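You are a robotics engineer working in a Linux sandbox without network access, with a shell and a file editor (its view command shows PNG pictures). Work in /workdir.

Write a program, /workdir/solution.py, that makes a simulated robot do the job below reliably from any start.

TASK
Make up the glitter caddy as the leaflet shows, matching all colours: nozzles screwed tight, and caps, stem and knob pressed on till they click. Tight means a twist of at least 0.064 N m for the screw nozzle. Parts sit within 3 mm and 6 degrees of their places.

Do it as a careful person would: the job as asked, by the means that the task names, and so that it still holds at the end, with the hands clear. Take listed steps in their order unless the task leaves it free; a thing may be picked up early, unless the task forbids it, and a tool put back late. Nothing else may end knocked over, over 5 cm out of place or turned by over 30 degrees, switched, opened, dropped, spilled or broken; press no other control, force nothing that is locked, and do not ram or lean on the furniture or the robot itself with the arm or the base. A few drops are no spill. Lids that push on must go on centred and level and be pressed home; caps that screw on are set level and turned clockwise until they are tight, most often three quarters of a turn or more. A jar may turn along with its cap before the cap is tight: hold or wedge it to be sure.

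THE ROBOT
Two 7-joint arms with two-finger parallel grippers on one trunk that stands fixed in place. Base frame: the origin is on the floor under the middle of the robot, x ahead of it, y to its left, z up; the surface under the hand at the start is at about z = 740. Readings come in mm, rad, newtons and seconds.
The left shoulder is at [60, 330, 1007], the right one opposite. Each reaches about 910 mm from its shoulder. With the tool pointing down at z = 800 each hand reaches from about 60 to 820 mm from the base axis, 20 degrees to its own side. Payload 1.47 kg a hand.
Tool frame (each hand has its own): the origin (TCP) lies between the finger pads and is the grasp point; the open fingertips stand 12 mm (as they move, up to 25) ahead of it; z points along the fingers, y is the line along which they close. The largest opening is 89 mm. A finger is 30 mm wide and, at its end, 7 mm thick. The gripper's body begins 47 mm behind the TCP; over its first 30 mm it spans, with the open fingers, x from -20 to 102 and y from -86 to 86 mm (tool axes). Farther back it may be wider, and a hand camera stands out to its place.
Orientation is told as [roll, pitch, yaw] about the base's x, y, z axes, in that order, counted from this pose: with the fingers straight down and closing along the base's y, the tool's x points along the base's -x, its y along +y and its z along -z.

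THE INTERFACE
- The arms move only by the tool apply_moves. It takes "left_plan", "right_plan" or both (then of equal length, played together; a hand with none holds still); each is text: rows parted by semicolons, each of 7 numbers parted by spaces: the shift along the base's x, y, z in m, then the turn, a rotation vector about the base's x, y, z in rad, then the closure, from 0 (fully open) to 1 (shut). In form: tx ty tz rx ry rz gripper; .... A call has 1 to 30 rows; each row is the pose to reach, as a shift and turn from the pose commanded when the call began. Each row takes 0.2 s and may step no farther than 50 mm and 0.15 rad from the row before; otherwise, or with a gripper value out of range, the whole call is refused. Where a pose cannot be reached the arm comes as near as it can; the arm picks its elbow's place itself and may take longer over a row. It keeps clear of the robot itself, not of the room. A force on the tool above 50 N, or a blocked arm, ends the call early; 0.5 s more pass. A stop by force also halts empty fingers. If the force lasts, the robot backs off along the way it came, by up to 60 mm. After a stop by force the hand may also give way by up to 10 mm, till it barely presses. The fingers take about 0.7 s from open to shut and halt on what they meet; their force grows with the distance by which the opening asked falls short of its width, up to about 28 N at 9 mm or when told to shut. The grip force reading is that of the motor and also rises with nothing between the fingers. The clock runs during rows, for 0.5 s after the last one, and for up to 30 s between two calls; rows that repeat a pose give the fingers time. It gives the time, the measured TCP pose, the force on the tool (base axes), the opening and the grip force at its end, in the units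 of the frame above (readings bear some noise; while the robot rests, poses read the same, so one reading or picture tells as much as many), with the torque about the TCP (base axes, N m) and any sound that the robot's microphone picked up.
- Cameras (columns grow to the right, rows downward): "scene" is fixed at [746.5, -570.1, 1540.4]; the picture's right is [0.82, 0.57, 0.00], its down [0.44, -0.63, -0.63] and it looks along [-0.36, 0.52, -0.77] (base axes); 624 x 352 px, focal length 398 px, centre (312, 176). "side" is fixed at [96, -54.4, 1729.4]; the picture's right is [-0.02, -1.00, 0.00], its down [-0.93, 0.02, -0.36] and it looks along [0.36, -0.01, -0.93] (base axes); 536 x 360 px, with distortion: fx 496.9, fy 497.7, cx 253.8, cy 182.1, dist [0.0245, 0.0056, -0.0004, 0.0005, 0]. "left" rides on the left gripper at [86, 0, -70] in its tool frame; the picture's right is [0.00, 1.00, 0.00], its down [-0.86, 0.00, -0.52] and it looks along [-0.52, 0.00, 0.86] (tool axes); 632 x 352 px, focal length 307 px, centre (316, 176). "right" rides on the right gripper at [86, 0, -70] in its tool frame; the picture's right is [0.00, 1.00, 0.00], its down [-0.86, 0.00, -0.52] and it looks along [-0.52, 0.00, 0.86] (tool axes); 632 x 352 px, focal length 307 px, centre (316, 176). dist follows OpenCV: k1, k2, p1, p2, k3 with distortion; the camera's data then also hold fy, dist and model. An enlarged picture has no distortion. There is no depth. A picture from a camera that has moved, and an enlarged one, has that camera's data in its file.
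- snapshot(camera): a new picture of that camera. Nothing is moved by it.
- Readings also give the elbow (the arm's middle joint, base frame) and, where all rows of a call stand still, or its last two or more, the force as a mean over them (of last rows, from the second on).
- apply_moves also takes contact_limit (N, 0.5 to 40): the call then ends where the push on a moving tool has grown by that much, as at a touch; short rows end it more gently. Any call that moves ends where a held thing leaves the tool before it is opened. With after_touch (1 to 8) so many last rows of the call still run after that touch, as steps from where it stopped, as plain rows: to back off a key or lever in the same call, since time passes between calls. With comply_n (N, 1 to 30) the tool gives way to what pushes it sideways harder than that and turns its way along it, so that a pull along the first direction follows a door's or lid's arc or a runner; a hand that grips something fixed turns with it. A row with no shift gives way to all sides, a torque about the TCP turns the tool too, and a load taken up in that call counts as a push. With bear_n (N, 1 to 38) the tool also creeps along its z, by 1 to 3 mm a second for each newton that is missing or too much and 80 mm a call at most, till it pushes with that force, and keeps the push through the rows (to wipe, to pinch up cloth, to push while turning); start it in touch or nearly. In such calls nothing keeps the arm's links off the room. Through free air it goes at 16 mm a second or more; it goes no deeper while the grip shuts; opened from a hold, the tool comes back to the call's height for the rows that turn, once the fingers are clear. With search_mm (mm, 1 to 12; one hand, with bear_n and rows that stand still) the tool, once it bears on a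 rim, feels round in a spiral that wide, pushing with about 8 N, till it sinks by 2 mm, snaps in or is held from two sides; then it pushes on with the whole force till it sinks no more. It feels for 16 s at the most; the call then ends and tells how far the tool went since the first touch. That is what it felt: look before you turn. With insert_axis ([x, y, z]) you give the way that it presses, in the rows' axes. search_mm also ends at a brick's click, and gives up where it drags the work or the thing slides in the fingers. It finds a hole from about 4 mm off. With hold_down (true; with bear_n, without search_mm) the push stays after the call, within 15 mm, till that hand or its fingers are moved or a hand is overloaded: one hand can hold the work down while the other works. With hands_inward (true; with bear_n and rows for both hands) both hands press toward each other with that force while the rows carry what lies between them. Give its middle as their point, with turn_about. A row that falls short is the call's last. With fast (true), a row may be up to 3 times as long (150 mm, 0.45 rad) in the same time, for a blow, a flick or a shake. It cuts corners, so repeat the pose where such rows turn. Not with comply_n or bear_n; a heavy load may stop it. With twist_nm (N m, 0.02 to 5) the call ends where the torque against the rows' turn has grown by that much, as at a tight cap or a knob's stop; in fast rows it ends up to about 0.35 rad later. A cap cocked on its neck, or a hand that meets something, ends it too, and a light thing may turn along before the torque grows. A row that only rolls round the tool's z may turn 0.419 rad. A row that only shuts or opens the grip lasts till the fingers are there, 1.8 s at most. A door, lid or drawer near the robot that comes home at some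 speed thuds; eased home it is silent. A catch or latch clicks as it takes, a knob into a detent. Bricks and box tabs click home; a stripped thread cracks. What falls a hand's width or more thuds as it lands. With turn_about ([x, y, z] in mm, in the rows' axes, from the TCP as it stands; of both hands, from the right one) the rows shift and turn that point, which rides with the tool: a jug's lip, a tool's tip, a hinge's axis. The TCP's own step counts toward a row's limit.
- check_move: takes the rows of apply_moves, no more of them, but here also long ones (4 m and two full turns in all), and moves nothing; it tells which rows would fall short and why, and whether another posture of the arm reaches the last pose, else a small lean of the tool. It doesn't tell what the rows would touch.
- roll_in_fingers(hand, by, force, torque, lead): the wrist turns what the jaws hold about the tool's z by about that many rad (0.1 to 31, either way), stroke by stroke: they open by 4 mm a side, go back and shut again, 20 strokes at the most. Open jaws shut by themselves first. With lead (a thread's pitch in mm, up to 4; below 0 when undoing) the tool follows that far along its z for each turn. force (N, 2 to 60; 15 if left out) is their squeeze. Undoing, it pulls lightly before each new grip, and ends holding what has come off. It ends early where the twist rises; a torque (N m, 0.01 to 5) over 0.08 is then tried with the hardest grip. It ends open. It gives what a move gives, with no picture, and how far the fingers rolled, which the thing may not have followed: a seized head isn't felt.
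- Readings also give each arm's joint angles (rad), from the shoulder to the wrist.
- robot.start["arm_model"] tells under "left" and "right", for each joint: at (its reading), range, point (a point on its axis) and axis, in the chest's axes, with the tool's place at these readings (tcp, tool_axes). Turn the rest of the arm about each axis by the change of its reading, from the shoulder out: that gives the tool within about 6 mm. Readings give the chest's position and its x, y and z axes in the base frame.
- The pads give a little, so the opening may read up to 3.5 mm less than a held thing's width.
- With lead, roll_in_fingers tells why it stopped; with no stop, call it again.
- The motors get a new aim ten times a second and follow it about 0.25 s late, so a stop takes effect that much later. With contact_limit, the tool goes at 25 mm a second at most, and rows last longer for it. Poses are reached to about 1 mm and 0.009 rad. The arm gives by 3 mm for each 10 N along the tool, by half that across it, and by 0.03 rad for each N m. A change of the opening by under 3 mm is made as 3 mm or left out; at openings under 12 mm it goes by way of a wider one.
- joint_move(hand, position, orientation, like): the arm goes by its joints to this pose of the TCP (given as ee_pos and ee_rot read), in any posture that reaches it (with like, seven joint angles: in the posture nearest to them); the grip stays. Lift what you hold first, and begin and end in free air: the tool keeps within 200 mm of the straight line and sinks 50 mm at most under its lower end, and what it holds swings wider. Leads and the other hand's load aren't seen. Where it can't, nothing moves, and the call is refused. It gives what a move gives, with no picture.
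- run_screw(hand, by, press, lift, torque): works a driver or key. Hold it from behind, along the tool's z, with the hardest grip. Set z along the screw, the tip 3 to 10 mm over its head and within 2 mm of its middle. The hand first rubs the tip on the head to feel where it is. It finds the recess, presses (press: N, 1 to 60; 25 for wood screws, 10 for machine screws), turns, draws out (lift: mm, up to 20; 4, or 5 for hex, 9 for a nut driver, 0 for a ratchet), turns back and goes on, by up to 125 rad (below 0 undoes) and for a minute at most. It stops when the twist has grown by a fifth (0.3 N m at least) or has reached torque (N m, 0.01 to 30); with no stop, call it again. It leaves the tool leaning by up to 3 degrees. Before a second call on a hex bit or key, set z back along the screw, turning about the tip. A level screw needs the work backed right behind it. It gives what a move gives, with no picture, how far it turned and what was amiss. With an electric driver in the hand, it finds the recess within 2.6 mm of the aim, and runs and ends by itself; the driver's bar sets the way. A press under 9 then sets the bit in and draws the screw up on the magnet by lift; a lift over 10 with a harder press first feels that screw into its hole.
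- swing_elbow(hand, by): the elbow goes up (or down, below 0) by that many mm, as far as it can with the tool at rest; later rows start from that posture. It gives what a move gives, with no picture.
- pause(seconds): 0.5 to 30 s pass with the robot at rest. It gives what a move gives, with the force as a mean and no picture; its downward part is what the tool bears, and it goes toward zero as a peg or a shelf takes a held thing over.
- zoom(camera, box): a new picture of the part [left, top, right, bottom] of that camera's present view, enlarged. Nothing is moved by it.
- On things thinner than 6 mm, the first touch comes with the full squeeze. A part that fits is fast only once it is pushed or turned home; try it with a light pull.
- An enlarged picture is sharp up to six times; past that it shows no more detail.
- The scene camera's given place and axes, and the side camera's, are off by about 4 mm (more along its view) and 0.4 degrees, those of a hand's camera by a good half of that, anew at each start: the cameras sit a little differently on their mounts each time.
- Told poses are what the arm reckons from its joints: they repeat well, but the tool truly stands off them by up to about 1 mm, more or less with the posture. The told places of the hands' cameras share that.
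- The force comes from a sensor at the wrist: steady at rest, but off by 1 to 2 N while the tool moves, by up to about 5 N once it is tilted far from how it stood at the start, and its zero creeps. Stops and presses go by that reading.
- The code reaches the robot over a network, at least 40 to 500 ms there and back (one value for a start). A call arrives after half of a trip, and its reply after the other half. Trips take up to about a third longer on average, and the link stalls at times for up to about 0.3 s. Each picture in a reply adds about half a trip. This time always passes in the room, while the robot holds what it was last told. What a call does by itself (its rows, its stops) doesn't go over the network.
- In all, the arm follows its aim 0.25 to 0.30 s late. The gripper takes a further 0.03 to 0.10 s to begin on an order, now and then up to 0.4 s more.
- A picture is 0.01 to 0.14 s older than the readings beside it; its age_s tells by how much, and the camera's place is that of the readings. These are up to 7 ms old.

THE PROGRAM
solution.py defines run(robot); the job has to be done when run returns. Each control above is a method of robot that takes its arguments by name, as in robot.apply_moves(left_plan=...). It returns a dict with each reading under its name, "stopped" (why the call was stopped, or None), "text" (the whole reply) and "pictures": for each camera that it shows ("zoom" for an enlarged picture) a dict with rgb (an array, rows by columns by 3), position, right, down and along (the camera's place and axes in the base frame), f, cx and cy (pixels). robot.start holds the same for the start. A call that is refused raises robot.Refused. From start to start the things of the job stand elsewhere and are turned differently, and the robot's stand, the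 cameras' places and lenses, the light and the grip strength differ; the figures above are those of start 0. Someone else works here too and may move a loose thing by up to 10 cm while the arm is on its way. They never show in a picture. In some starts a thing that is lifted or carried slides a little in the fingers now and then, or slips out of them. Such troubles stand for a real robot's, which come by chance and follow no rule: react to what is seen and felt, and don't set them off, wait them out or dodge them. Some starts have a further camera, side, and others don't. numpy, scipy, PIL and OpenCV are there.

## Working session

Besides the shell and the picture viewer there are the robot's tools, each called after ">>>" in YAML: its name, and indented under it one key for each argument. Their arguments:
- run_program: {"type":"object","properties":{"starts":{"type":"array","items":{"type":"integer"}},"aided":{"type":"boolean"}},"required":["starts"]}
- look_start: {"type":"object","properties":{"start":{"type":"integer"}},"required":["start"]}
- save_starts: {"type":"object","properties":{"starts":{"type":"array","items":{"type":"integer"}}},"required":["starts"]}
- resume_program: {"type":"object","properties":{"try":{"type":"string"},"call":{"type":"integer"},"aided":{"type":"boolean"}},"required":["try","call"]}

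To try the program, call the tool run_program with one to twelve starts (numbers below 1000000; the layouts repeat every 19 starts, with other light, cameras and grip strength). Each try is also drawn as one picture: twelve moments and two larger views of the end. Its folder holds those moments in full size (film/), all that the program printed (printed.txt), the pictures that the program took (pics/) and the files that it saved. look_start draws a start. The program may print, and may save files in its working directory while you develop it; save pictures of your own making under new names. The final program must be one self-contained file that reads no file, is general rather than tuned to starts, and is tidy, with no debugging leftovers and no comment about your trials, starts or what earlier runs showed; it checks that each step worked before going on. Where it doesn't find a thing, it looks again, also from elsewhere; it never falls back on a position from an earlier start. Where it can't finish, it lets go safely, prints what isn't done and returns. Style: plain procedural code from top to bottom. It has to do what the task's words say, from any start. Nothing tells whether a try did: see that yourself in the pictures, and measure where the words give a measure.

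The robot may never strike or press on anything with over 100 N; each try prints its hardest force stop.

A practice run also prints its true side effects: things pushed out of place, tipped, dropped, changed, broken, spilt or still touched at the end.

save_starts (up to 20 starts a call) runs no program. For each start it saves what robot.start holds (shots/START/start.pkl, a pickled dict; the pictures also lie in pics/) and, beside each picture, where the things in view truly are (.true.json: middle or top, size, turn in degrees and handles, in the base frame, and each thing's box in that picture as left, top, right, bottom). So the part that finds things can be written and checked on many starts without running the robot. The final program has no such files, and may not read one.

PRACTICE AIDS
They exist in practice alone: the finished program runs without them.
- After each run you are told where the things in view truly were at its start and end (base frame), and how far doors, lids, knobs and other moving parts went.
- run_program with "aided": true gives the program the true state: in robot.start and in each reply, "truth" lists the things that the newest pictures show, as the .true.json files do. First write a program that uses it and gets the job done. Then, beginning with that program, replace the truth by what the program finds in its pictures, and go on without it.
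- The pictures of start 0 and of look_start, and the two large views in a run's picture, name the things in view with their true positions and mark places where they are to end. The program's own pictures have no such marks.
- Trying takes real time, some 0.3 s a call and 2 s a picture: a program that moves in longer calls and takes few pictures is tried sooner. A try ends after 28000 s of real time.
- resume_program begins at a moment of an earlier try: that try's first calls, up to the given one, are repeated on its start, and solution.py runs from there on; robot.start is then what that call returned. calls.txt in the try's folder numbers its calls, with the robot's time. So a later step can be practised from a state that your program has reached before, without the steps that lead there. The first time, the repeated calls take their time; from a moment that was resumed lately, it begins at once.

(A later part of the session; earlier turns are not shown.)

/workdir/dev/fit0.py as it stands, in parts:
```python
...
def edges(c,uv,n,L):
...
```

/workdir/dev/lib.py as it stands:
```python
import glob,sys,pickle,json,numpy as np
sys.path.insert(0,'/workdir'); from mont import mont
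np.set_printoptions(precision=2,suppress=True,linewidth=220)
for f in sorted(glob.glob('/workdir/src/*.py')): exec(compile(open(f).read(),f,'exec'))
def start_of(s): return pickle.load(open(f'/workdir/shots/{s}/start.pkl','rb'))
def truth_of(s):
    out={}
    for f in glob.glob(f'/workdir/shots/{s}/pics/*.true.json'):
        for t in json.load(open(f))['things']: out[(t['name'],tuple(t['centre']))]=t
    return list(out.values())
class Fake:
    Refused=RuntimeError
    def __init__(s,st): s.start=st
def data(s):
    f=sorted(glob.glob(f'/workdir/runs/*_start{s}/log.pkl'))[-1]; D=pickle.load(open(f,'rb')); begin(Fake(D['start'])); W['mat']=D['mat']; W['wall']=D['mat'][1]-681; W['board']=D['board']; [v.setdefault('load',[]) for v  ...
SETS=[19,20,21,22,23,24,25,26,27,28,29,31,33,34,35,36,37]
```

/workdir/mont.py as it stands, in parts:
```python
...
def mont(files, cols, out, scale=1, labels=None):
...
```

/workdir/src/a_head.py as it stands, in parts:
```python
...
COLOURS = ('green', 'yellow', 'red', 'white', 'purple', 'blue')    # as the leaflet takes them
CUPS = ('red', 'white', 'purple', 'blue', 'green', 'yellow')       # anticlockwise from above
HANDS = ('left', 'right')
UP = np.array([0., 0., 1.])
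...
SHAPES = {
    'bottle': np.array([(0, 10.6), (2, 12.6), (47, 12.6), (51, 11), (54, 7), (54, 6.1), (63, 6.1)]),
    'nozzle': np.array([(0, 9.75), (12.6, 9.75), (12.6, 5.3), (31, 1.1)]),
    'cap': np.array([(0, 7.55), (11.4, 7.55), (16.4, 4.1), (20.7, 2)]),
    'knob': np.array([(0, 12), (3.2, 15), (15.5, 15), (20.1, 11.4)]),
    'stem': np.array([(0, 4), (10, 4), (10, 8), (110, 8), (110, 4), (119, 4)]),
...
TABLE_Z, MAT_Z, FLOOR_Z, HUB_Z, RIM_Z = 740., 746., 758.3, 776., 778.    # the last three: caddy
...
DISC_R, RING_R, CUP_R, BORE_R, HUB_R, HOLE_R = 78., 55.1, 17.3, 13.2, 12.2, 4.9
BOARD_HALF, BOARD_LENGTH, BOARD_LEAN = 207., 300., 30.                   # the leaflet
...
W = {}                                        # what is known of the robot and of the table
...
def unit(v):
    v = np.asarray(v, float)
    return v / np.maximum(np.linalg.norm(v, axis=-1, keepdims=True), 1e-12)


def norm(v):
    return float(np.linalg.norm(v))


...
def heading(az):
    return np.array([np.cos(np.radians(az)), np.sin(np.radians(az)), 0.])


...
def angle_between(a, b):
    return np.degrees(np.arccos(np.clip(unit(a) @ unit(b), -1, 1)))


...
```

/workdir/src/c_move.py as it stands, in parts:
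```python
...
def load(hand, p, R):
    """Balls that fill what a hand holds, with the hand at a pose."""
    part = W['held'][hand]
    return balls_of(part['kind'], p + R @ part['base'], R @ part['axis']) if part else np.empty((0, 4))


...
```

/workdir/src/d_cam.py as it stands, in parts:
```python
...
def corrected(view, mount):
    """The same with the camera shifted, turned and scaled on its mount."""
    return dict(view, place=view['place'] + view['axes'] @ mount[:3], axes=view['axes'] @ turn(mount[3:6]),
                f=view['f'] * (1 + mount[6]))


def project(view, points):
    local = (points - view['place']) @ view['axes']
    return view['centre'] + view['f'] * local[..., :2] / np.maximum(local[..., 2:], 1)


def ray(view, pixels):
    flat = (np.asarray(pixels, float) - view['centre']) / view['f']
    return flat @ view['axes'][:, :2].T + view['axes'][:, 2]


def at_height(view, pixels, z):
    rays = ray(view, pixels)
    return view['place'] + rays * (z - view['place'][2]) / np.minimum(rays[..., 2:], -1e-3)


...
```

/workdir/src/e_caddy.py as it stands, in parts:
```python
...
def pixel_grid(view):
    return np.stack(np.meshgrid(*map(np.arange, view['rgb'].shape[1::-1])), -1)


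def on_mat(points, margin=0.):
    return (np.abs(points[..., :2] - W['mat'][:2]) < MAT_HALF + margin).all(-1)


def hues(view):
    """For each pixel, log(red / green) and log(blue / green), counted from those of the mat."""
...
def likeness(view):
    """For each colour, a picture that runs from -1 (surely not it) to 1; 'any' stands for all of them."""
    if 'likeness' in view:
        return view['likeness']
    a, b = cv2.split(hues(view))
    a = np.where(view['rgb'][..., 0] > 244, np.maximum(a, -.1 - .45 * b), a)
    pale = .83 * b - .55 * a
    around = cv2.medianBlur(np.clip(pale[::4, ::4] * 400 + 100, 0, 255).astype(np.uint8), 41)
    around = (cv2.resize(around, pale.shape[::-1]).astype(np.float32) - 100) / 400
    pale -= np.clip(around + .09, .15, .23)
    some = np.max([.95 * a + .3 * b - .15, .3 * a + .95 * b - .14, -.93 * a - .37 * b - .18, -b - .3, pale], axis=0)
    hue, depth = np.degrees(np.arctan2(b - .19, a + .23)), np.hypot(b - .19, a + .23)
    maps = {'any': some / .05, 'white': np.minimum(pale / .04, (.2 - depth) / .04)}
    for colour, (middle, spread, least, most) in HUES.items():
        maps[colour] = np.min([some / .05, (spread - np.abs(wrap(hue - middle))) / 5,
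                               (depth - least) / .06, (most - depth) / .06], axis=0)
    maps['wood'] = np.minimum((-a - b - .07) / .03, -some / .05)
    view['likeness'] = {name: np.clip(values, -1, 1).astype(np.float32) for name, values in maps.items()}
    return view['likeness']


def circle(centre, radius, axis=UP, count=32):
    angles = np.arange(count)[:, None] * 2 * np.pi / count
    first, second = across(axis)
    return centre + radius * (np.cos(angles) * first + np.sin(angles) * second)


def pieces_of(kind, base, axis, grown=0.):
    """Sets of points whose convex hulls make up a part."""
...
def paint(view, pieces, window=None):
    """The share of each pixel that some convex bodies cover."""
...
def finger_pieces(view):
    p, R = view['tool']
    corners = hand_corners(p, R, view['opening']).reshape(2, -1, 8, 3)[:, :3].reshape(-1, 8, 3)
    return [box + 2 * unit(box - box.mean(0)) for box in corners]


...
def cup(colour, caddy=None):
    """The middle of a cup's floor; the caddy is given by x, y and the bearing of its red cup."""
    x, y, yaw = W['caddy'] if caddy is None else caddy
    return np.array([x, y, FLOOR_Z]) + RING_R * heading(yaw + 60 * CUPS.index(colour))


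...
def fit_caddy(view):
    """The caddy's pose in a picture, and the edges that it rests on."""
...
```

View /workdir/v/a.png

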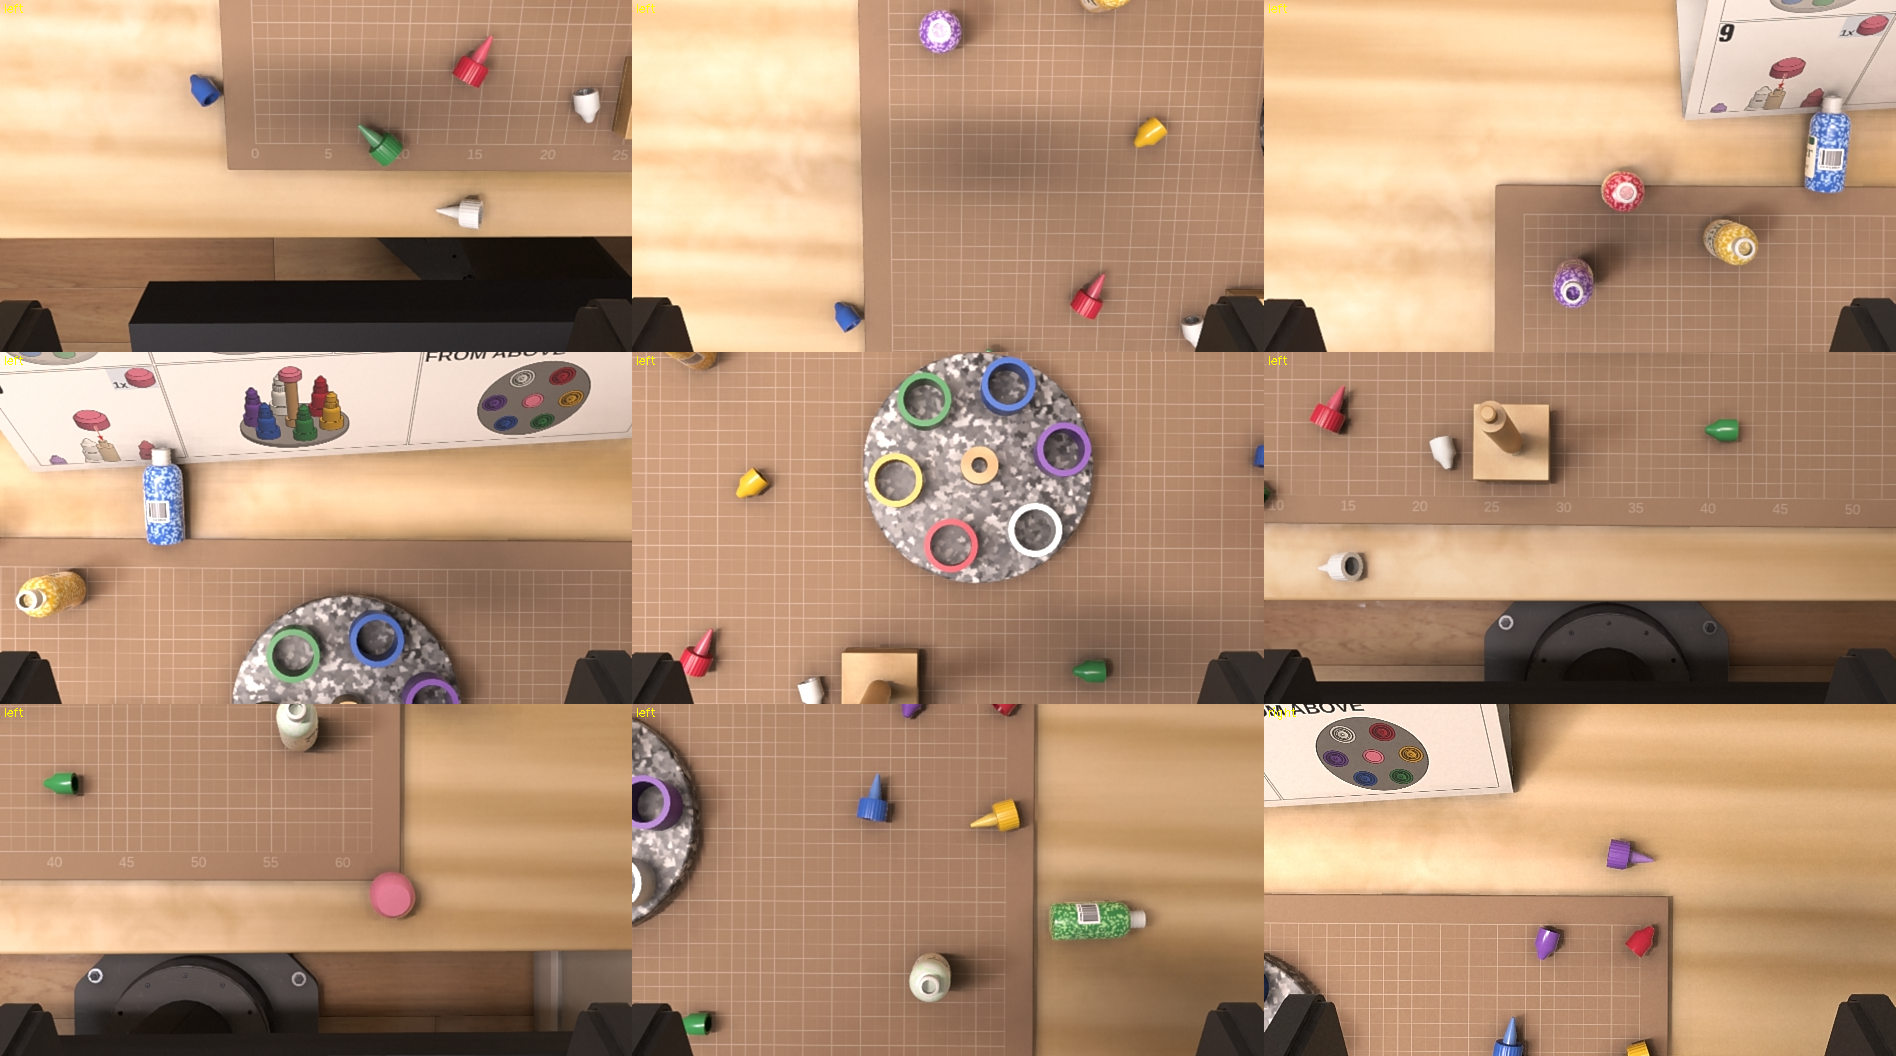

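```bash
cd /workdir && ls dev && tail -n +1 dev/e9.py dev/e10.py dev/e11.py dev/e12.py dev/e13.py 2>/dev/null | cut -c1-260
```

```text
arms.py
base0.py
cal1.py
cal2.py
e1.py
e10.py
e11.py
e12.py
e13.py
e14.py
e2.py
e3.py
e4.py
e5.py
e6.py
e7.py
e8.py
e9.py
fit0.py
k.py
kin0.py
lib.py
mount0.npy
mounts.pkl
ortho.py
showlog.py
t1.py
t2.py
t3.py
t4.py
t5.py
t6.py
t7.py
t8.py
x0.py
xx.py
==> dev/e9.py <==
Z=np.zeros(3)
def tr(r): 
    return [(t['centre'],t['yaw'],t['tilt']) for t in r.get('truth',[]) if abs(t['centre'][0]-539)<12 and abs(t['centre'][1]+44)<12 or 'caddy' in t['name']]
def sh2(h,tag):
    r=S['now']; p,R=pose(h); print(tag,p,'F',r[h+'_contact_force'],'T',R.T@r[h+'_ft_torque'],'w',r[h+'_width'],(r['stopped'] or '')[:30],tr(r))
def run(robot):
    begin(robot); h='left'; S['arms']=ARMS; S['grip'][h]=1
    p,R=pose(h)
    d=unit([540-60,-45-330,0])
    F=11
    rows(h,[(Z,Z,1)]*3,bear_n=F); sh2(h,'bear')
    for t in range(7):
        p,R=pose(h)
        w=np.cross(UP,d)*np.radians(.8)
        r=rows(h,[(d*.3,w,1)]*3,bear_n=F,turn_about=[0,0,768-p[2]]); sh2(h,'tilt')
        if -np.dot(r[h+'_contact_force'],d)>7: break
    for tw in (.07,.08,.09,.1,.11,.12,.14,.16):
        p,R=pose(h); a=R[:,2]
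        r=rows(h,[(Z,a*.04*i,1) for i in range(1,9)],bear_n=F,twist_nm=tw); sh2(h,f'tw{tw}')
        r=rows(h,[(Z,Z,1)]*3,bear_n=F); sh2(h,f'   ')
    dump()

==> dev/e10.py <==
Z=np.zeros(3)
def tr(r): 
    return [(t['centre'],t['yaw'],t['tilt']) for t in r.get('truth',[]) if abs(t['centre'][0]-539)<30 and abs(t['centre'][1]+44)<30]
def run(robot):
    begin(robot); h='left'; S['arms']=ARMS; S['grip'][h]=1
    off=-2.2 if 'truth' in robot.start else 3.5
    p,R=pose(h); d=np.array([np.cos(np.radians(100)),np.sin(np.radians(100)),0]); N=np.array([539.2,-44.5,820.6])
    go(h,p+off*d,R); go(h,p+off*d+[0,0,-17],R,step=1,contact_limit=3); sh(h,'down'); print(tr(S['now']))
    zoom(h,N+[0,0,10],3,'on neck')
    go(h,here(h)[0],g=cl(30),hold=2); sh(h,'open'); zoom(h,N+[0,0,10],3,'released'); print(tr(S['now']))
    up(h,60); R=frame(120); go(h,N+[0,0,90],R); go(h,N+[0,0,45],R,hold=2); zoom(h,N+[0,0,0],2.5,'above'); print(tr(S['now']))
    go(h,N+[0,0,27.5],R,hold=1); go(h,N+[0,0,27.5],R,g=1); sh(h,'grip'); zoom(h,N+[0,0,-8],2.2,'grip')
    r=rows(h,[(Z,Z,1)]*3,bear_n=10); sh(h,'bear')
    r=rows(h,[(Z,[0,0,-.4*i],1) for i in range(1,12)],bear_n=10,twist_nm=.06); sh(h,f'turn'); print(tr(r))
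    zoom(h,N+[0,0,-8],2.2,f'turn')
    dump()

==> dev/e11.py <==
def run(robot):
    resume(robot); h='left'; W['opening'][h]=0; W['wall']=-690
    play(h,[([0,0,3],STILL,0),([0,0,3],STILL,34)]); nudge(h,UP*80)
    def view(P,az,tilt,dist,k,name):
        p,R=aim(np.array(P,float),az,dist,tilt); s=strain(h,p,R); print(name,az,tilt,p,s,posture(h,p,R))
        if s<np.inf:
            try: travel(h,p,R,89,2); xzoom(h,P,k,name); sh(h)
            except Trouble as e: print(e)
    view([540,-46,815],50,-30,170,3,'nozzle')
    view([540,-46,815],-130,-30,170,3,'nozzle')
    for az,tilt in ((50,-40),(-120,-30),(0,20)): view([356,32,830],az,tilt,220,1.7,'stem')
    for az,tilt in ((50,-35),(-100,-30),(-30,25)): view([322,187,757],az,tilt,200,5,'knob')
    for az,tilt in ((40,30),(-100,0)): view([418,-129,753],az,tilt,200,5,'cap')
    view([492,-17,778],0,30,230,1.6,'caddy')
    h='right'
    for az,tilt in ((-40,30),(-90,-20),(100,10)): view([639,-142,761],az,tilt,230,2.5,'lean')
    park('right'); sh(h)

==> dev/e12.py <==
def tr(P,d=25): 
    return [(t['name'],t['centre'],t['tilt']) for t in W['now'].get('truth',[]) if norm(np.array(t['centre'][:2])-P[:2])<d]
def press(h,top,az):
    nudge(h,UP*45); set_fingers(h,0); R=frame(az); travel(h,top+UP*(24.4+12),R,0); xzoom(h,top,3,'before press')
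    nudge(h,-UP*25,2,contact_limit=3); sh(h,'touch'); W['clicks']=0
    d=-UP-heading(outward(h,top))*.35
    for k in range(12):
        nudge(h,d*3); sh(h,f'p{k}')
        if W['clicks'] or reading(h,'contact_force')[2]>42: break
    xzoom(h,top,3,'pressed'); print(tr(top))
    nudge(h,d*2); sh(h,'more'); k+=1.7
    nudge(h,-d*3*k); sh(h,'back'); nudge(h,UP*30); W['clicks']=0; sh(h,'up')
def run(robot):
    resume(robot); h='left'; W['wall']=-690
    base=np.array([410.5,-134.9,753.5]); a=np.array([.788,.615,0])
    R=frame(218); travel(h,base+7*a+UP*(24.3-6+30),R,32); nudge(h,-UP*30,3,contact_limit=3); sh(h,'down'); print(set_fingers(h,0))
    inb=pose(h)[1].T@(base-pose(h)[0]); xzoom(h,base,3.5,'gripped')
    base=np.array([400,130,753.5]); a=heading(60); R=frame(240)
    travel(h,base-R@inb+UP*10,R); nudge(h,-UP*14,2,contact_limit=2); sh(h,'laid'); set_fingers(h,30); nudge(h,UP*40)
    R=frame(240,60); A=base+6*a+UP*(-7.5+1.5); p=A-R@[-15,0,24.6]
    travel(h,p+UP*30,R,30,2); xzoom(h,base+10*a,4,'pre'); print(tr(base))
    nudge(h,-UP*30,3,contact_limit=3); sh(h,'down'); print(set_fingers(h,0)); inb=pose(h)[1].T@(base-pose(h)[0]); print(inb)
    top=np.array([540.5,-44.8,841.5]); R=frame(50,-30)
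    travel(h,top+UP*6-R@inb,R,settle=2); xzoom(h,top+UP*5,3,'over'); print(tr(top))
    nudge(h,-UP*28,1.5,contact_limit=2); sh(h,'on'); print('base z',pose(h)[0]+R@inb); xzoom(h,top-UP*5,3,'on')
    set_fingers(h,27); xzoom(h,top-UP*5,3,'released'); print(tr(top))
    press(h,top+UP*6,0)
    p,R=aim(top-UP*10,50,170,-30); travel(h,p,R,89,2); xzoom(h,top-UP*10,3,'done'); print(tr(top))
    S0=np.array([345.5,29.5,746]); R=frame(0)
    travel(h,S0+UP*125+UP*30,R,34,2); xzoom(h,S0+UP*100,2,'stem'); nudge(h,-UP*47,5,contact_limit=3); print(set_fingers(h,0)); sh(h,'stem gripped'); xzoom(h,S0+UP*60,1.6,'stem gripped')
    for k in range(3): nudge(h,UP*6); sh(h,'lift')
    nudge(h,UP*20,contact_limit=20); sh(h,'lift'); xzoom(h,S0+UP*60,2,'lifted')
    H=np.array([492.7,-17.5,776]); travel(h,H+UP*(108+12),R,settle=2,floor=965); xzoom(h,H,4,'over hub')
    nudge(h,-UP*26,1.5,contact_limit=3); sh(h,'stem down'); xzoom(h,H,4,'in hub')
    d=-UP-heading(outward(h,H))*.35
    for k in range(4): nudge(h,d*2.5); sh(h,f's{k}')
    xzoom(h,H,4,'pushed')

==> dev/e13.py <==
def tr(P,d=25): 
    return [(t['name'],t['centre'],t['tilt']) for t in W['now'].get('truth',[]) if norm(np.array(t['centre'][:2])-P[:2])<d]
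def press(h,top,az):
    nudge(h,UP*45); set_fingers(h,0); R=frame(az); travel(h,top+UP*(24.4+12),R,0); xzoom(h,top,3,'before press')
    nudge(h,-UP*25,2,contact_limit=3); sh(h,'touch'); W['clicks']=0
    d=-UP-heading(outward(h,top))*.35
    for k in range(12):
        nudge(h,d*3); sh(h,f'p{k}')
        if W['clicks'] or reading(h,'contact_force')[2]>42: break
    xzoom(h,top,3,'pressed'); print(tr(top))
    nudge(h,d*2); sh(h,'more'); k+=1.7
    nudge(h,-d*3*k); sh(h,'back'); nudge(h,UP*30); W['clicks']=0; sh(h,'up')
def run(robot):
    resume(robot); h='left'; W['wall']=-690; W['opening'][h]=0; W['parked']['right']=True
    H=np.array([492.7,-17.5,776])
    glide(h,H+UP*95,frame(0)); sh(h,'centred'); nudge(h,-UP*12,1,contact_limit=3); sh(h,'down'); xzoom(h,H,4,'down')
    set_fingers(h,26); sh(h,'open'); xzoom(h,H+UP*60,1.5,'released')
    press(h,H+UP*111,0)
    K=np.array([318.3,187.3,746]); R=frame(0)
    travel(h,K+UP*60,R,46,2,floor=910); xzoom(h,K+UP*10,3,'knob'); nudge(h,-UP*(60-24-3),5,contact_limit=3); print(set_fingers(h,0)); sh(h,'knob gripped')
    travel(h,H+UP*(110+27+8),R,settle=2,floor=910); xzoom(h,H+UP*110,3,'over peg')
    nudge(h,-UP*22,1,contact_limit=3); sh(h,'knob down'); xzoom(h,H+UP*110,3,'knob down')
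    set_fingers(h,42); xzoom(h,H+UP*110,3,'released')
    press(h,H+UP*124,0)
    p,R=aim(H+UP*105,50,190,-40); travel(h,p,R,89,2,floor=930); xzoom(h,H+UP*105,3,'done')
```

```bash
cd /workdir && cat > src/f_find.py <<'E'
# ---------------------------------------------------------------- making out the parts

def length_of(kind):
    return SHAPES[kind][-1, 0]


def middle_of(thing):
    return thing['base'] + length_of(thing['kind']) / 2 * thing['axis']


def ground(points):
    return np.where(on_mat(points), MAT_Z, TABLE_Z)


def direction(az, elevation):
    return heading(az) * np.cos(np.radians(elevation)) + UP * np.sin(np.radians(elevation))


def underside(kind, axis):
    """The line along a part's lowest side, counted from its middle."""
    shape = SHAPES[kind]
    outline = np.linspace(shape[:-1], shape[1:], 9).reshape(-1, 2)
    return (outline[:, :1] - shape[-1, 0] / 2) * axis + outline[:, 1:] * unit(axis * axis[2] - UP)


def resting(thing, middle, axis):
    """The same part, resting on the ground with this axis and with its middle above a point."""
    belly = underside(thing['kind'], axis)
    z = (ground(np.r_[middle[:2], 0] + belly) - belly[:, 2]).max()
    return dict(thing, base=np.r_[middle[:2], z] - length_of(thing['kind']) / 2 * axis, axis=axis)


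def under_pixel(view, thing, pixel, axis):
    """The same part, resting with its middle on a pixel's ray."""
    for _ in range(2):
        thing = resting(thing, at_height(view, pixel, middle_of(thing)[2]), axis)
    return thing


def postures(kind):
    """The axes with which a part may rest: standing, lying, tipped over onto its tip, or leaning."""
    elevations = dict(bottle=(0, 17), nozzle=(0, -25), cap=(0, -28), knob=(0,), stem=(0,))[kind]
    return [UP] + [direction(az, elevation) for elevation in elevations for az in range(0, 360, 15)]


def shrunk(view, factor):
    """A picture at a smaller scale."""
    rgb = cv2.resize(view['rgb'], None, fx=factor, fy=factor, interpolation=cv2.INTER_AREA)
    kept = {key: value for key, value in view.items() if key not in ('likeness', 'free')}
    return dict(kept, rgb=rgb, f=view['f'] * factor, centre=(view['centre'] + .5) * factor - .5)


def fixtures():
    """Convex bodies that hold the leaflet, the caddy and all that is in it."""
    foot, axes = W['board']
    section = foot + np.array([-4 * axes[:, 1], BOARD_LENGTH * axes[:, 1], np.cross(UP, axes[:, 0]) * BOARD_LENGTH])
    pieces = [np.vstack([section + side * (BOARD_HALF + 5) * axes[:, 0] for side in (-1, 1)])]
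    rounds = [(W['caddy'][:2], DISC_R, FLOOR_Z)] + [(cup(colour)[:2], CUP_R, RIM_Z) for colour in CUPS]
    pieces += [np.vstack([circle(np.r_[xy, z], radius + 2) for z in (MAT_Z, top + 1)]) for xy, radius, top in rounds]
    for thing in W['fitted'].values():
        pieces += pieces_of(thing['kind'], thing['base'], thing['axis'], 3)
    return pieces


def free_pixels(view):
    """1 where a loose part may show in a picture, else 0."""
    if 'free' not in view:
        on_table = at_height(view, pixel_grid(view), MAT_Z + 15)[..., 0] > W['mat'][0] - 235
        view['free'] = np.float32(on_table & (paint(view, fixtures() + finger_pieces(view) + view['load']) == 0))
    return view['free']


def evidence(view, thing):
    """How much each pixel speaks for a part, from -1 to 1."""
    maps, colour = likeness(view), thing['colour']
    key = colour, thing['kind'] == 'bottle'
    if key not in maps:
        own = maps[colour]
        if colour in ('red', 'pink'):
            own = np.maximum(own, .7 * np.maximum(maps['red'], maps['pink']))
        if thing['kind'] == 'bottle' and colour != 'white':
            own = np.maximum(own, np.minimum(maps['any'], .5))
        maps[key] = own
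    return maps[key] * free_pixels(view)


def window_of(view, point, reach):
    """The pixels within some mm of a point."""
    half = reach * view['f'] / max((point - view['place']) @ view['axes'][:, 2], 50)
    middle = np.clip(project(view, point), -3000, 3000)
    return tuple(np.r_[middle - half, middle + half].astype(int))


def cut(image, window):
    """A window of a picture, with zeros beyond its edges."""
    left, top, right, bottom = window
    return cv2.warpAffine(image, np.float32([[1, 0, -left], [0, 1, -top]]), (right - left, bottom - top),
                          flags=cv2.INTER_NEAREST)


def silhouette(view, thing, window, grown=0.):
    return paint(view, pieces_of(thing['kind'], thing['base'], thing['axis'], grown), window)


def support(views, thing):
    """The area (mm2) that speaks for a part in some pictures, and its share of the area in sight."""
    total = np.zeros(3)
    for view in views:
        window = window_of(view, middle_of(thing), length_of(thing['kind']) / 2 + 22)
        free = cut(free_pixels(view), window)
        if free.any():
            body, seen = silhouette(view, thing, window), cut(evidence(view, thing), window)
            around = silhouette(view, thing, window, 6) - silhouette(view, thing, window, 3)
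            area = ((middle_of(thing) - view['place']) @ view['axes'][:, 2] / view['f']) ** 2
            total += [((body * seen).sum() - (around * np.maximum(seen, 0)).sum()) * area,
                      (body * free).sum() * area, (body * free).sum() / max(body.sum(), 1)]
    return total[0] / max(total[2], 1), total[0] / max(total[1], 50)


def guesses(view, thing):
    """Poses of a part that fit the patches of its colour in a picture: standing and not, for each patch."""
    seen = evidence(view, thing)
    patches = cv2.morphologyEx(np.uint8(seen > .6), cv2.MORPH_CLOSE, np.ones((5, 5)))
    _, _, stats, centres = cv2.connectedComponentsWithStats(patches)
    found = []
    for pixel, area in zip(centres[1:], stats[1:, 4]):
        spot = at_height(view, pixel, MAT_Z + 10)
        if area * (norm(spot - view['place']) / view['f']) ** 2 < 60 or not on_mat(spot, 190):
            continue
        reach, tries = length_of(thing['kind']) / 2 + 15, []
        small, large = window_of(view, spot, reach), window_of(view, spot, reach + 24)
        around = cut(seen, large)
        for axis in postures(thing['kind']):
            guess = under_pixel(view, dict(thing, base=spot, axis=axis), pixel, axis)
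            _, score, _, at = cv2.minMaxLoc(cv2.matchTemplate(around, silhouette(view, guess, small), cv2.TM_CCORR))
            tries.append((score, guess, pixel + at + large[:2] - small[:2]))
        for _, guess, at in (tries[0], max(tries[1:], key=lambda item: item[0])):
            found.append(under_pixel(view, guess, at, guess['axis']))
    return found


def make_out(views, wanted):
    """The parts in some pictures. The best supported guess goes first and takes its pixels from the rest."""
    views = [dict(view, likeness=likeness(view), free=free_pixels(view).copy()) for view in views]
    queue = [(np.inf, guess) for thing in wanted for view in views for guess in guesses(view, thing)]
    found = []
    while queue:
        queue.sort(key=lambda item: item[0])
        guess = queue.pop()[1]
        score, share = support(views, guess)
        if score < 70 or share < .3:
            continue
        if queue and score < queue[-1][0]:
            queue.append((score, guess))
            continue
        found.append(dict(guess, share=share))
        queue = [item for item in queue if name_of(item[1]) != name_of(guess)]
        for view in views:
            view['free'] *= silhouette(view, guess, None, 2) == 0
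    return found


def name_of(thing):
    return f"{thing['colour']} {thing['kind']}"
E
python - <<'E'
s=open('/workdir/src/e_caddy.py').read()
s=s.replace("""    maps = {'any': some / .05, 'white': np.minimum(pale / .04, (.2 - depth) / .04)}
""","""    light = view['rgb'].max(2) / np.median(view['rgb'].max(2))
    maps = {'any': some / .05, 'white': np.min([pale / .04, (.2 - depth) / .04, (light - .45) / .2], axis=0)}
""")
open('/workdir/src/e_caddy.py','w').write(s)
E
cat >> dev/lib.py <<'E'
KIND={'glitter bottle':'bottle','screw nozzle':'nozzle','nozzle cap':'cap'}
def prepared(s):
    D=data(s); M=pickle.load(open('/workdir/dev/mounts.pkl','rb'))
    for h in HANDS:
        V=[v for v in D['log'] if v['name']=='cal' and v['hand']==h]
        if len(V)>1: hues(V[1])
    D['log']=[corrected(v,M.get((s,v['hand']),np.zeros(7))) for v in D['log']]
    W['caddy']=fit_caddy([v for v in D['log'] if v['name']=='cal'][0])[0]
    return D
def outline(im,v,t,col=(0,255,0),k=1):
    vv=dict(v,f=v['f']*k,centre=(v['centre']+.5)*k-.5,rgb=im)
    m=(silhouette(vv,t,None)>.5).astype(np.uint8); c,_=cv2.findContours(m,cv2.RETR_EXTERNAL,cv2.CHAIN_APPROX_NONE); cv2.drawContours(im,c,-1,col,1)
    u=project(vv,middle_of(t))
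    if abs(u).max()<3000: cv2.putText(im,t['colour'][:2]+t['kind'][0].upper(),(int(u[0]+12*k),int(u[1]-12*k)),0,.45,(255,0,0),1)
E
cat > dev/t9.py <<'E'
exec(open('/workdir/dev/lib.py').read())
import time
for s in [int(a) for a in sys.argv[1:]] or SETS:
    D=prepared(s); V=[v for v in D['log'] if v['name']=='tile']
    wanted=[dict(kind=k,colour=c) for k in ('bottle','nozzle','cap') for c in COLOURS]+[dict(kind='knob',colour='pink')]
    t=time.time(); F=make_out(V,wanted); dt=time.time()-t
    T={}
    for v in D['log']:
        for x in v['truth'] or []: T[tuple(x['centre'])]=x
    msg=[]; errs=[]
    for x in T.values():
        k=KIND.get(x['name'],'knob' if 'knob' in x['name'] else None)
        if not k: continue
        c=[(norm(middle_of(f)-x['centre']),i) for i,f in enumerate(F) if f['kind']==k]
        d,i=min(c) if c else (99,0); tilt=angle_between(F[i]['axis'],UP); errs.append(d)
        if d>6 or abs(tilt-x['tilt'])>20: msg.append(f"{k} {x['centre']} t{x['tilt']} -> {F[i]['colour']} d{d:.1f} t{tilt:.0f}")
    print(s,len(V),len(F),'%.0fs'%dt,'minshare',sorted((round(f['share'],2),name_of(f)) for f in F)[:2],'med %.1f'%np.median(errs),[name_of(w) for w in wanted if name_of(w) not in map(name_of,F)],*msg,sep=' | ',flush=True)
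    ims=[]
    for v in V:
        im=v['rgb'][...,::-1].copy(); [outline(im,v,f) for f in F]; ims.append(im)
    mont(ims,3,f'v/det{s}.png')
E
python dev/t9.py 27 2>&1 | sed 's/np.float64//g'
```

```text
27 | 9 | 17 | 12s | minshare | [((0.46), 'white nozzle'), ((0.55), 'red bottle')] | med 1.5 | ['yellow bottle', 'blue nozzle'] | bottle [573.0, 220.0, 777.0] t0 -> red d77.2 t0 | bottle [388.0, -211.0, 777.0] t0 -> green d121.3 t90 | nozzle [493.0, -253.0, 756.0] t90 -> yellow d2.9 t115 | cap [353.0, -48.0, 753.0] t90 -> green d0.9 t118 | nozzle [508.0, -173.0, 756.0] t90 -> yellow d83.1 t115 | cap [349.0, 393.0, 747.0] t118 -> yellow d248.5 t90
```

View /workdir/v/det27.png

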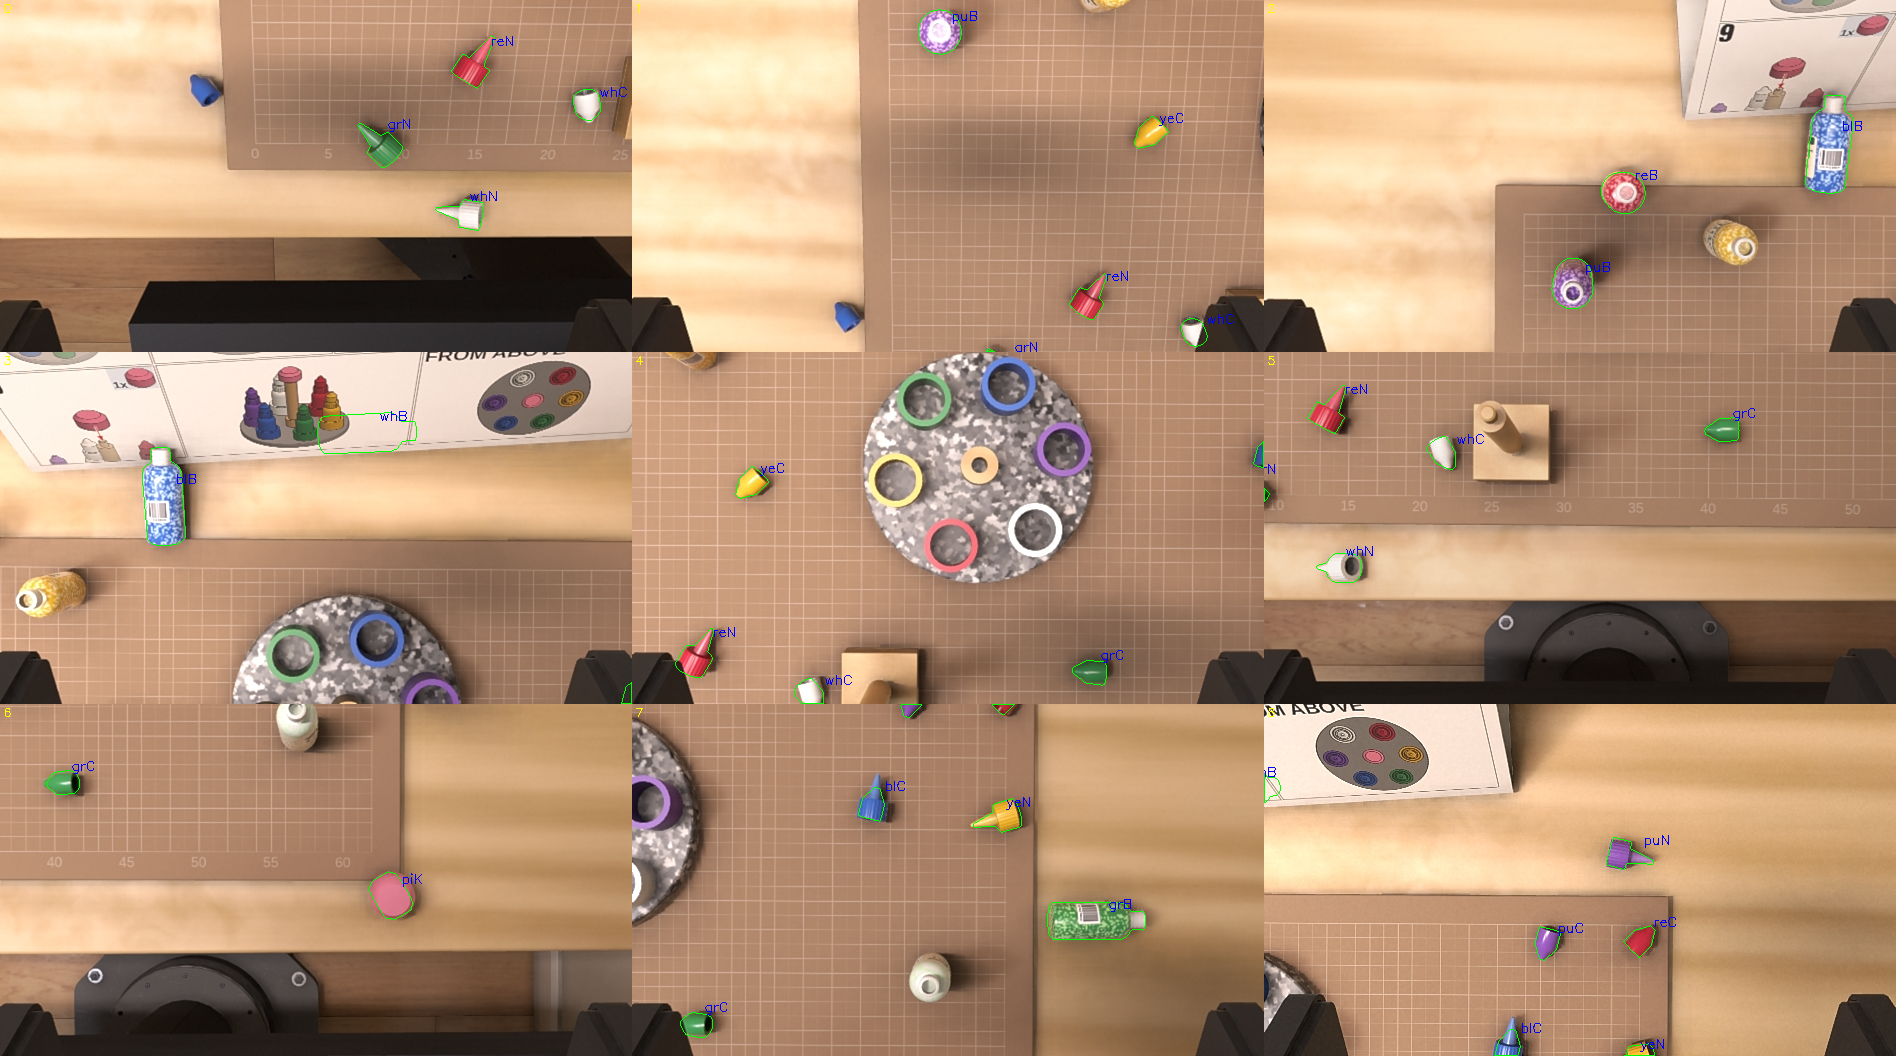

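```bash
cd /workdir && cat > dev/t10.py <<'E'
exec(open('/workdir/dev/lib.py').read())
D=prepared(27); V=[v for v in D['log'] if v['name']=='tile']
ims=[]
for i,k,c in ((7,'nozzle','blue'),(8,'nozzle','blue'),(2,'bottle','yellow'),(3,'bottle','yellow'),(3,'bottle','white'),(7,'bottle','white')):
    e=evidence(V[i],dict(kind=k,colour=c)); ims.append(cv2.cvtColor(np.uint8(e*127+127),cv2.COLOR_GRAY2BGR))
mont(ims,3,'v/a.png')
for k in ('nozzle','cap'):
  for i,v in enumerate(V):
    for g in guesses(v,dict(kind=k,colour='blue')): print(i,k,middle_of(g),g['axis'],np.array(support(V,g)),np.array(support([v],g)))
print(W['board'],W['tint'])
E
python dev/t10.py
```

```text
0 nozzle [349.19 389.84 755.5 ] [0. 0. 1.] [23.78  0.06] [43.65  0.12]
0 nozzle [353.1  395.07 749.75] [0.71 0.71 0.  ] [-10.57  -0.02] [10.74  0.03]
1 nozzle [349.94 390.51 755.5 ] [0. 0. 1.] [17.86  0.05] [5.82 0.01]
1 nozzle [358.16 384.88 753.55] [ 0.64 -0.64 -0.42] [-34.32  -0.08] [-12.52  -0.03]
2 nozzle [648.91 143.05 755.5 ] [0. 0. 1.] [118.68   0.3 ] [314.27   0.76]
2 nozzle [641.89 139.76 747.61] [-0.64 -0.64 -0.42] [127.55   0.27] [365.27   0.73]
2 nozzle [613.49 146.95 755.5 ] [0. 0. 1.] [110.38   0.28] [187.22   0.46]
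2 nozzle [637.62 142.33 747.61] [-0.88 -0.23 -0.42] [25.21  0.05] [173.77   0.35]
3 nozzle [614.88 152.25 755.5 ] [0. 0. 1.] [96.97  0.25] [173.44   0.47]
3 nozzle [641.75 150.03 747.61] [-0.88 -0.23 -0.42] [107.85   0.22] [205.17   0.44]
4 nozzle [ 501.53 -176.21  761.5 ] [0. 0. 1.] [88.57  0.24] [51.89  0.71]
4 nozzle [ 496.79 -180.69  755.75] [-0.5  -0.87  0.  ] [162.64   0.37] [55.05  0.71]
7 nozzle [ 502.61 -171.64  761.5 ] [0. 0. 1.] [137.54   0.36] [199.51   0.57]
7 nozzle [ 508.72 -173.64  755.75] [ 0.97 -0.26  0.  ] [229.39   0.51] [254.86   0.6 ]
8 nozzle [ 497.62 -170.52  761.5 ] [0. 0. 1.] [98.74  0.26] [140.11   0.66]
8 nozzle [ 505.56 -171.9   755.75] [ 0.97 -0.26  0.  ] [205.89   0.46] [206.75   0.77]
0 cap [346.64 390.24 750.35] [0. 0. 1.] [121.67   0.48] [131.55   0.54]
0 cap [348.63 391.22 747.55] [0.71 0.71 0.  ] [125.06   0.41] [140.17   0.47]
1 cap [347.62 390.72 750.35] [0. 0. 1.] [124.16   0.49] [121.14   0.46]
1 cap [346.18 389.84 747.16] [-0.88  0.   -0.47] [123.88   0.41] [126.38   0.43]
2 cap [649.3  141.58 750.35] [0. 0. 1.] [28.92  0.11] [154.09   0.57]
2 cap [649.51 145.27 747.55] [0. 1. 0.] [42.72  0.13] [216.55   0.64]
2 cap [612.75 144.85 750.35] [0. 0. 1.] [139.27   0.55] [230.34   0.86]
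2 cap [612.73 149.25 747.55] [0. 1. 0.] [188.55   0.58] [261.15   0.78]
3 cap [613.46 149.42 750.35] [0. 0. 1.] [144.5    0.57] [129.51   0.55]
3 cap [612.73 152.86 747.55] [-0.26  0.97  0.  ] [184.56   0.57] [206.57   0.66]
4 cap [ 501.46 -173.59  756.35] [0. 0. 1.] [162.55   0.67] [57.38  0.81]
4 cap [ 499.75 -176.43  753.55] [-0.26 -0.97  0.  ] [150.64   0.49] [59.45  0.77]
7 cap [ 501.88 -172.35  756.35] [0. 0. 1.] [174.3    0.72] [198.14   0.88]
7 cap [ 504.25 -172.02  753.55] [ 0.97 -0.26  0.  ] [230.17   0.73] [252.35   0.84]
8 cap [ 500.93 -170.59  756.35] [0. 0. 1.] [158.12   0.64] [138.87   0.71]
8 cap [ 502.8  -170.91  753.16] [ 0.85 -0.23 -0.47] [189.28   0.6 ] [169.69   0.76]
(array([674.,  40., 742.]), array([[ 0.07,  0.5 , -0.86],
       [-1.  ,  0.03, -0.06],
       [ 0.  ,  0.87,  0.5 ]])) {'left': array([ 0.25, -0.21], dtype=float32), 'right': array([ 0.24, -0.22], dtype=float32)}
```

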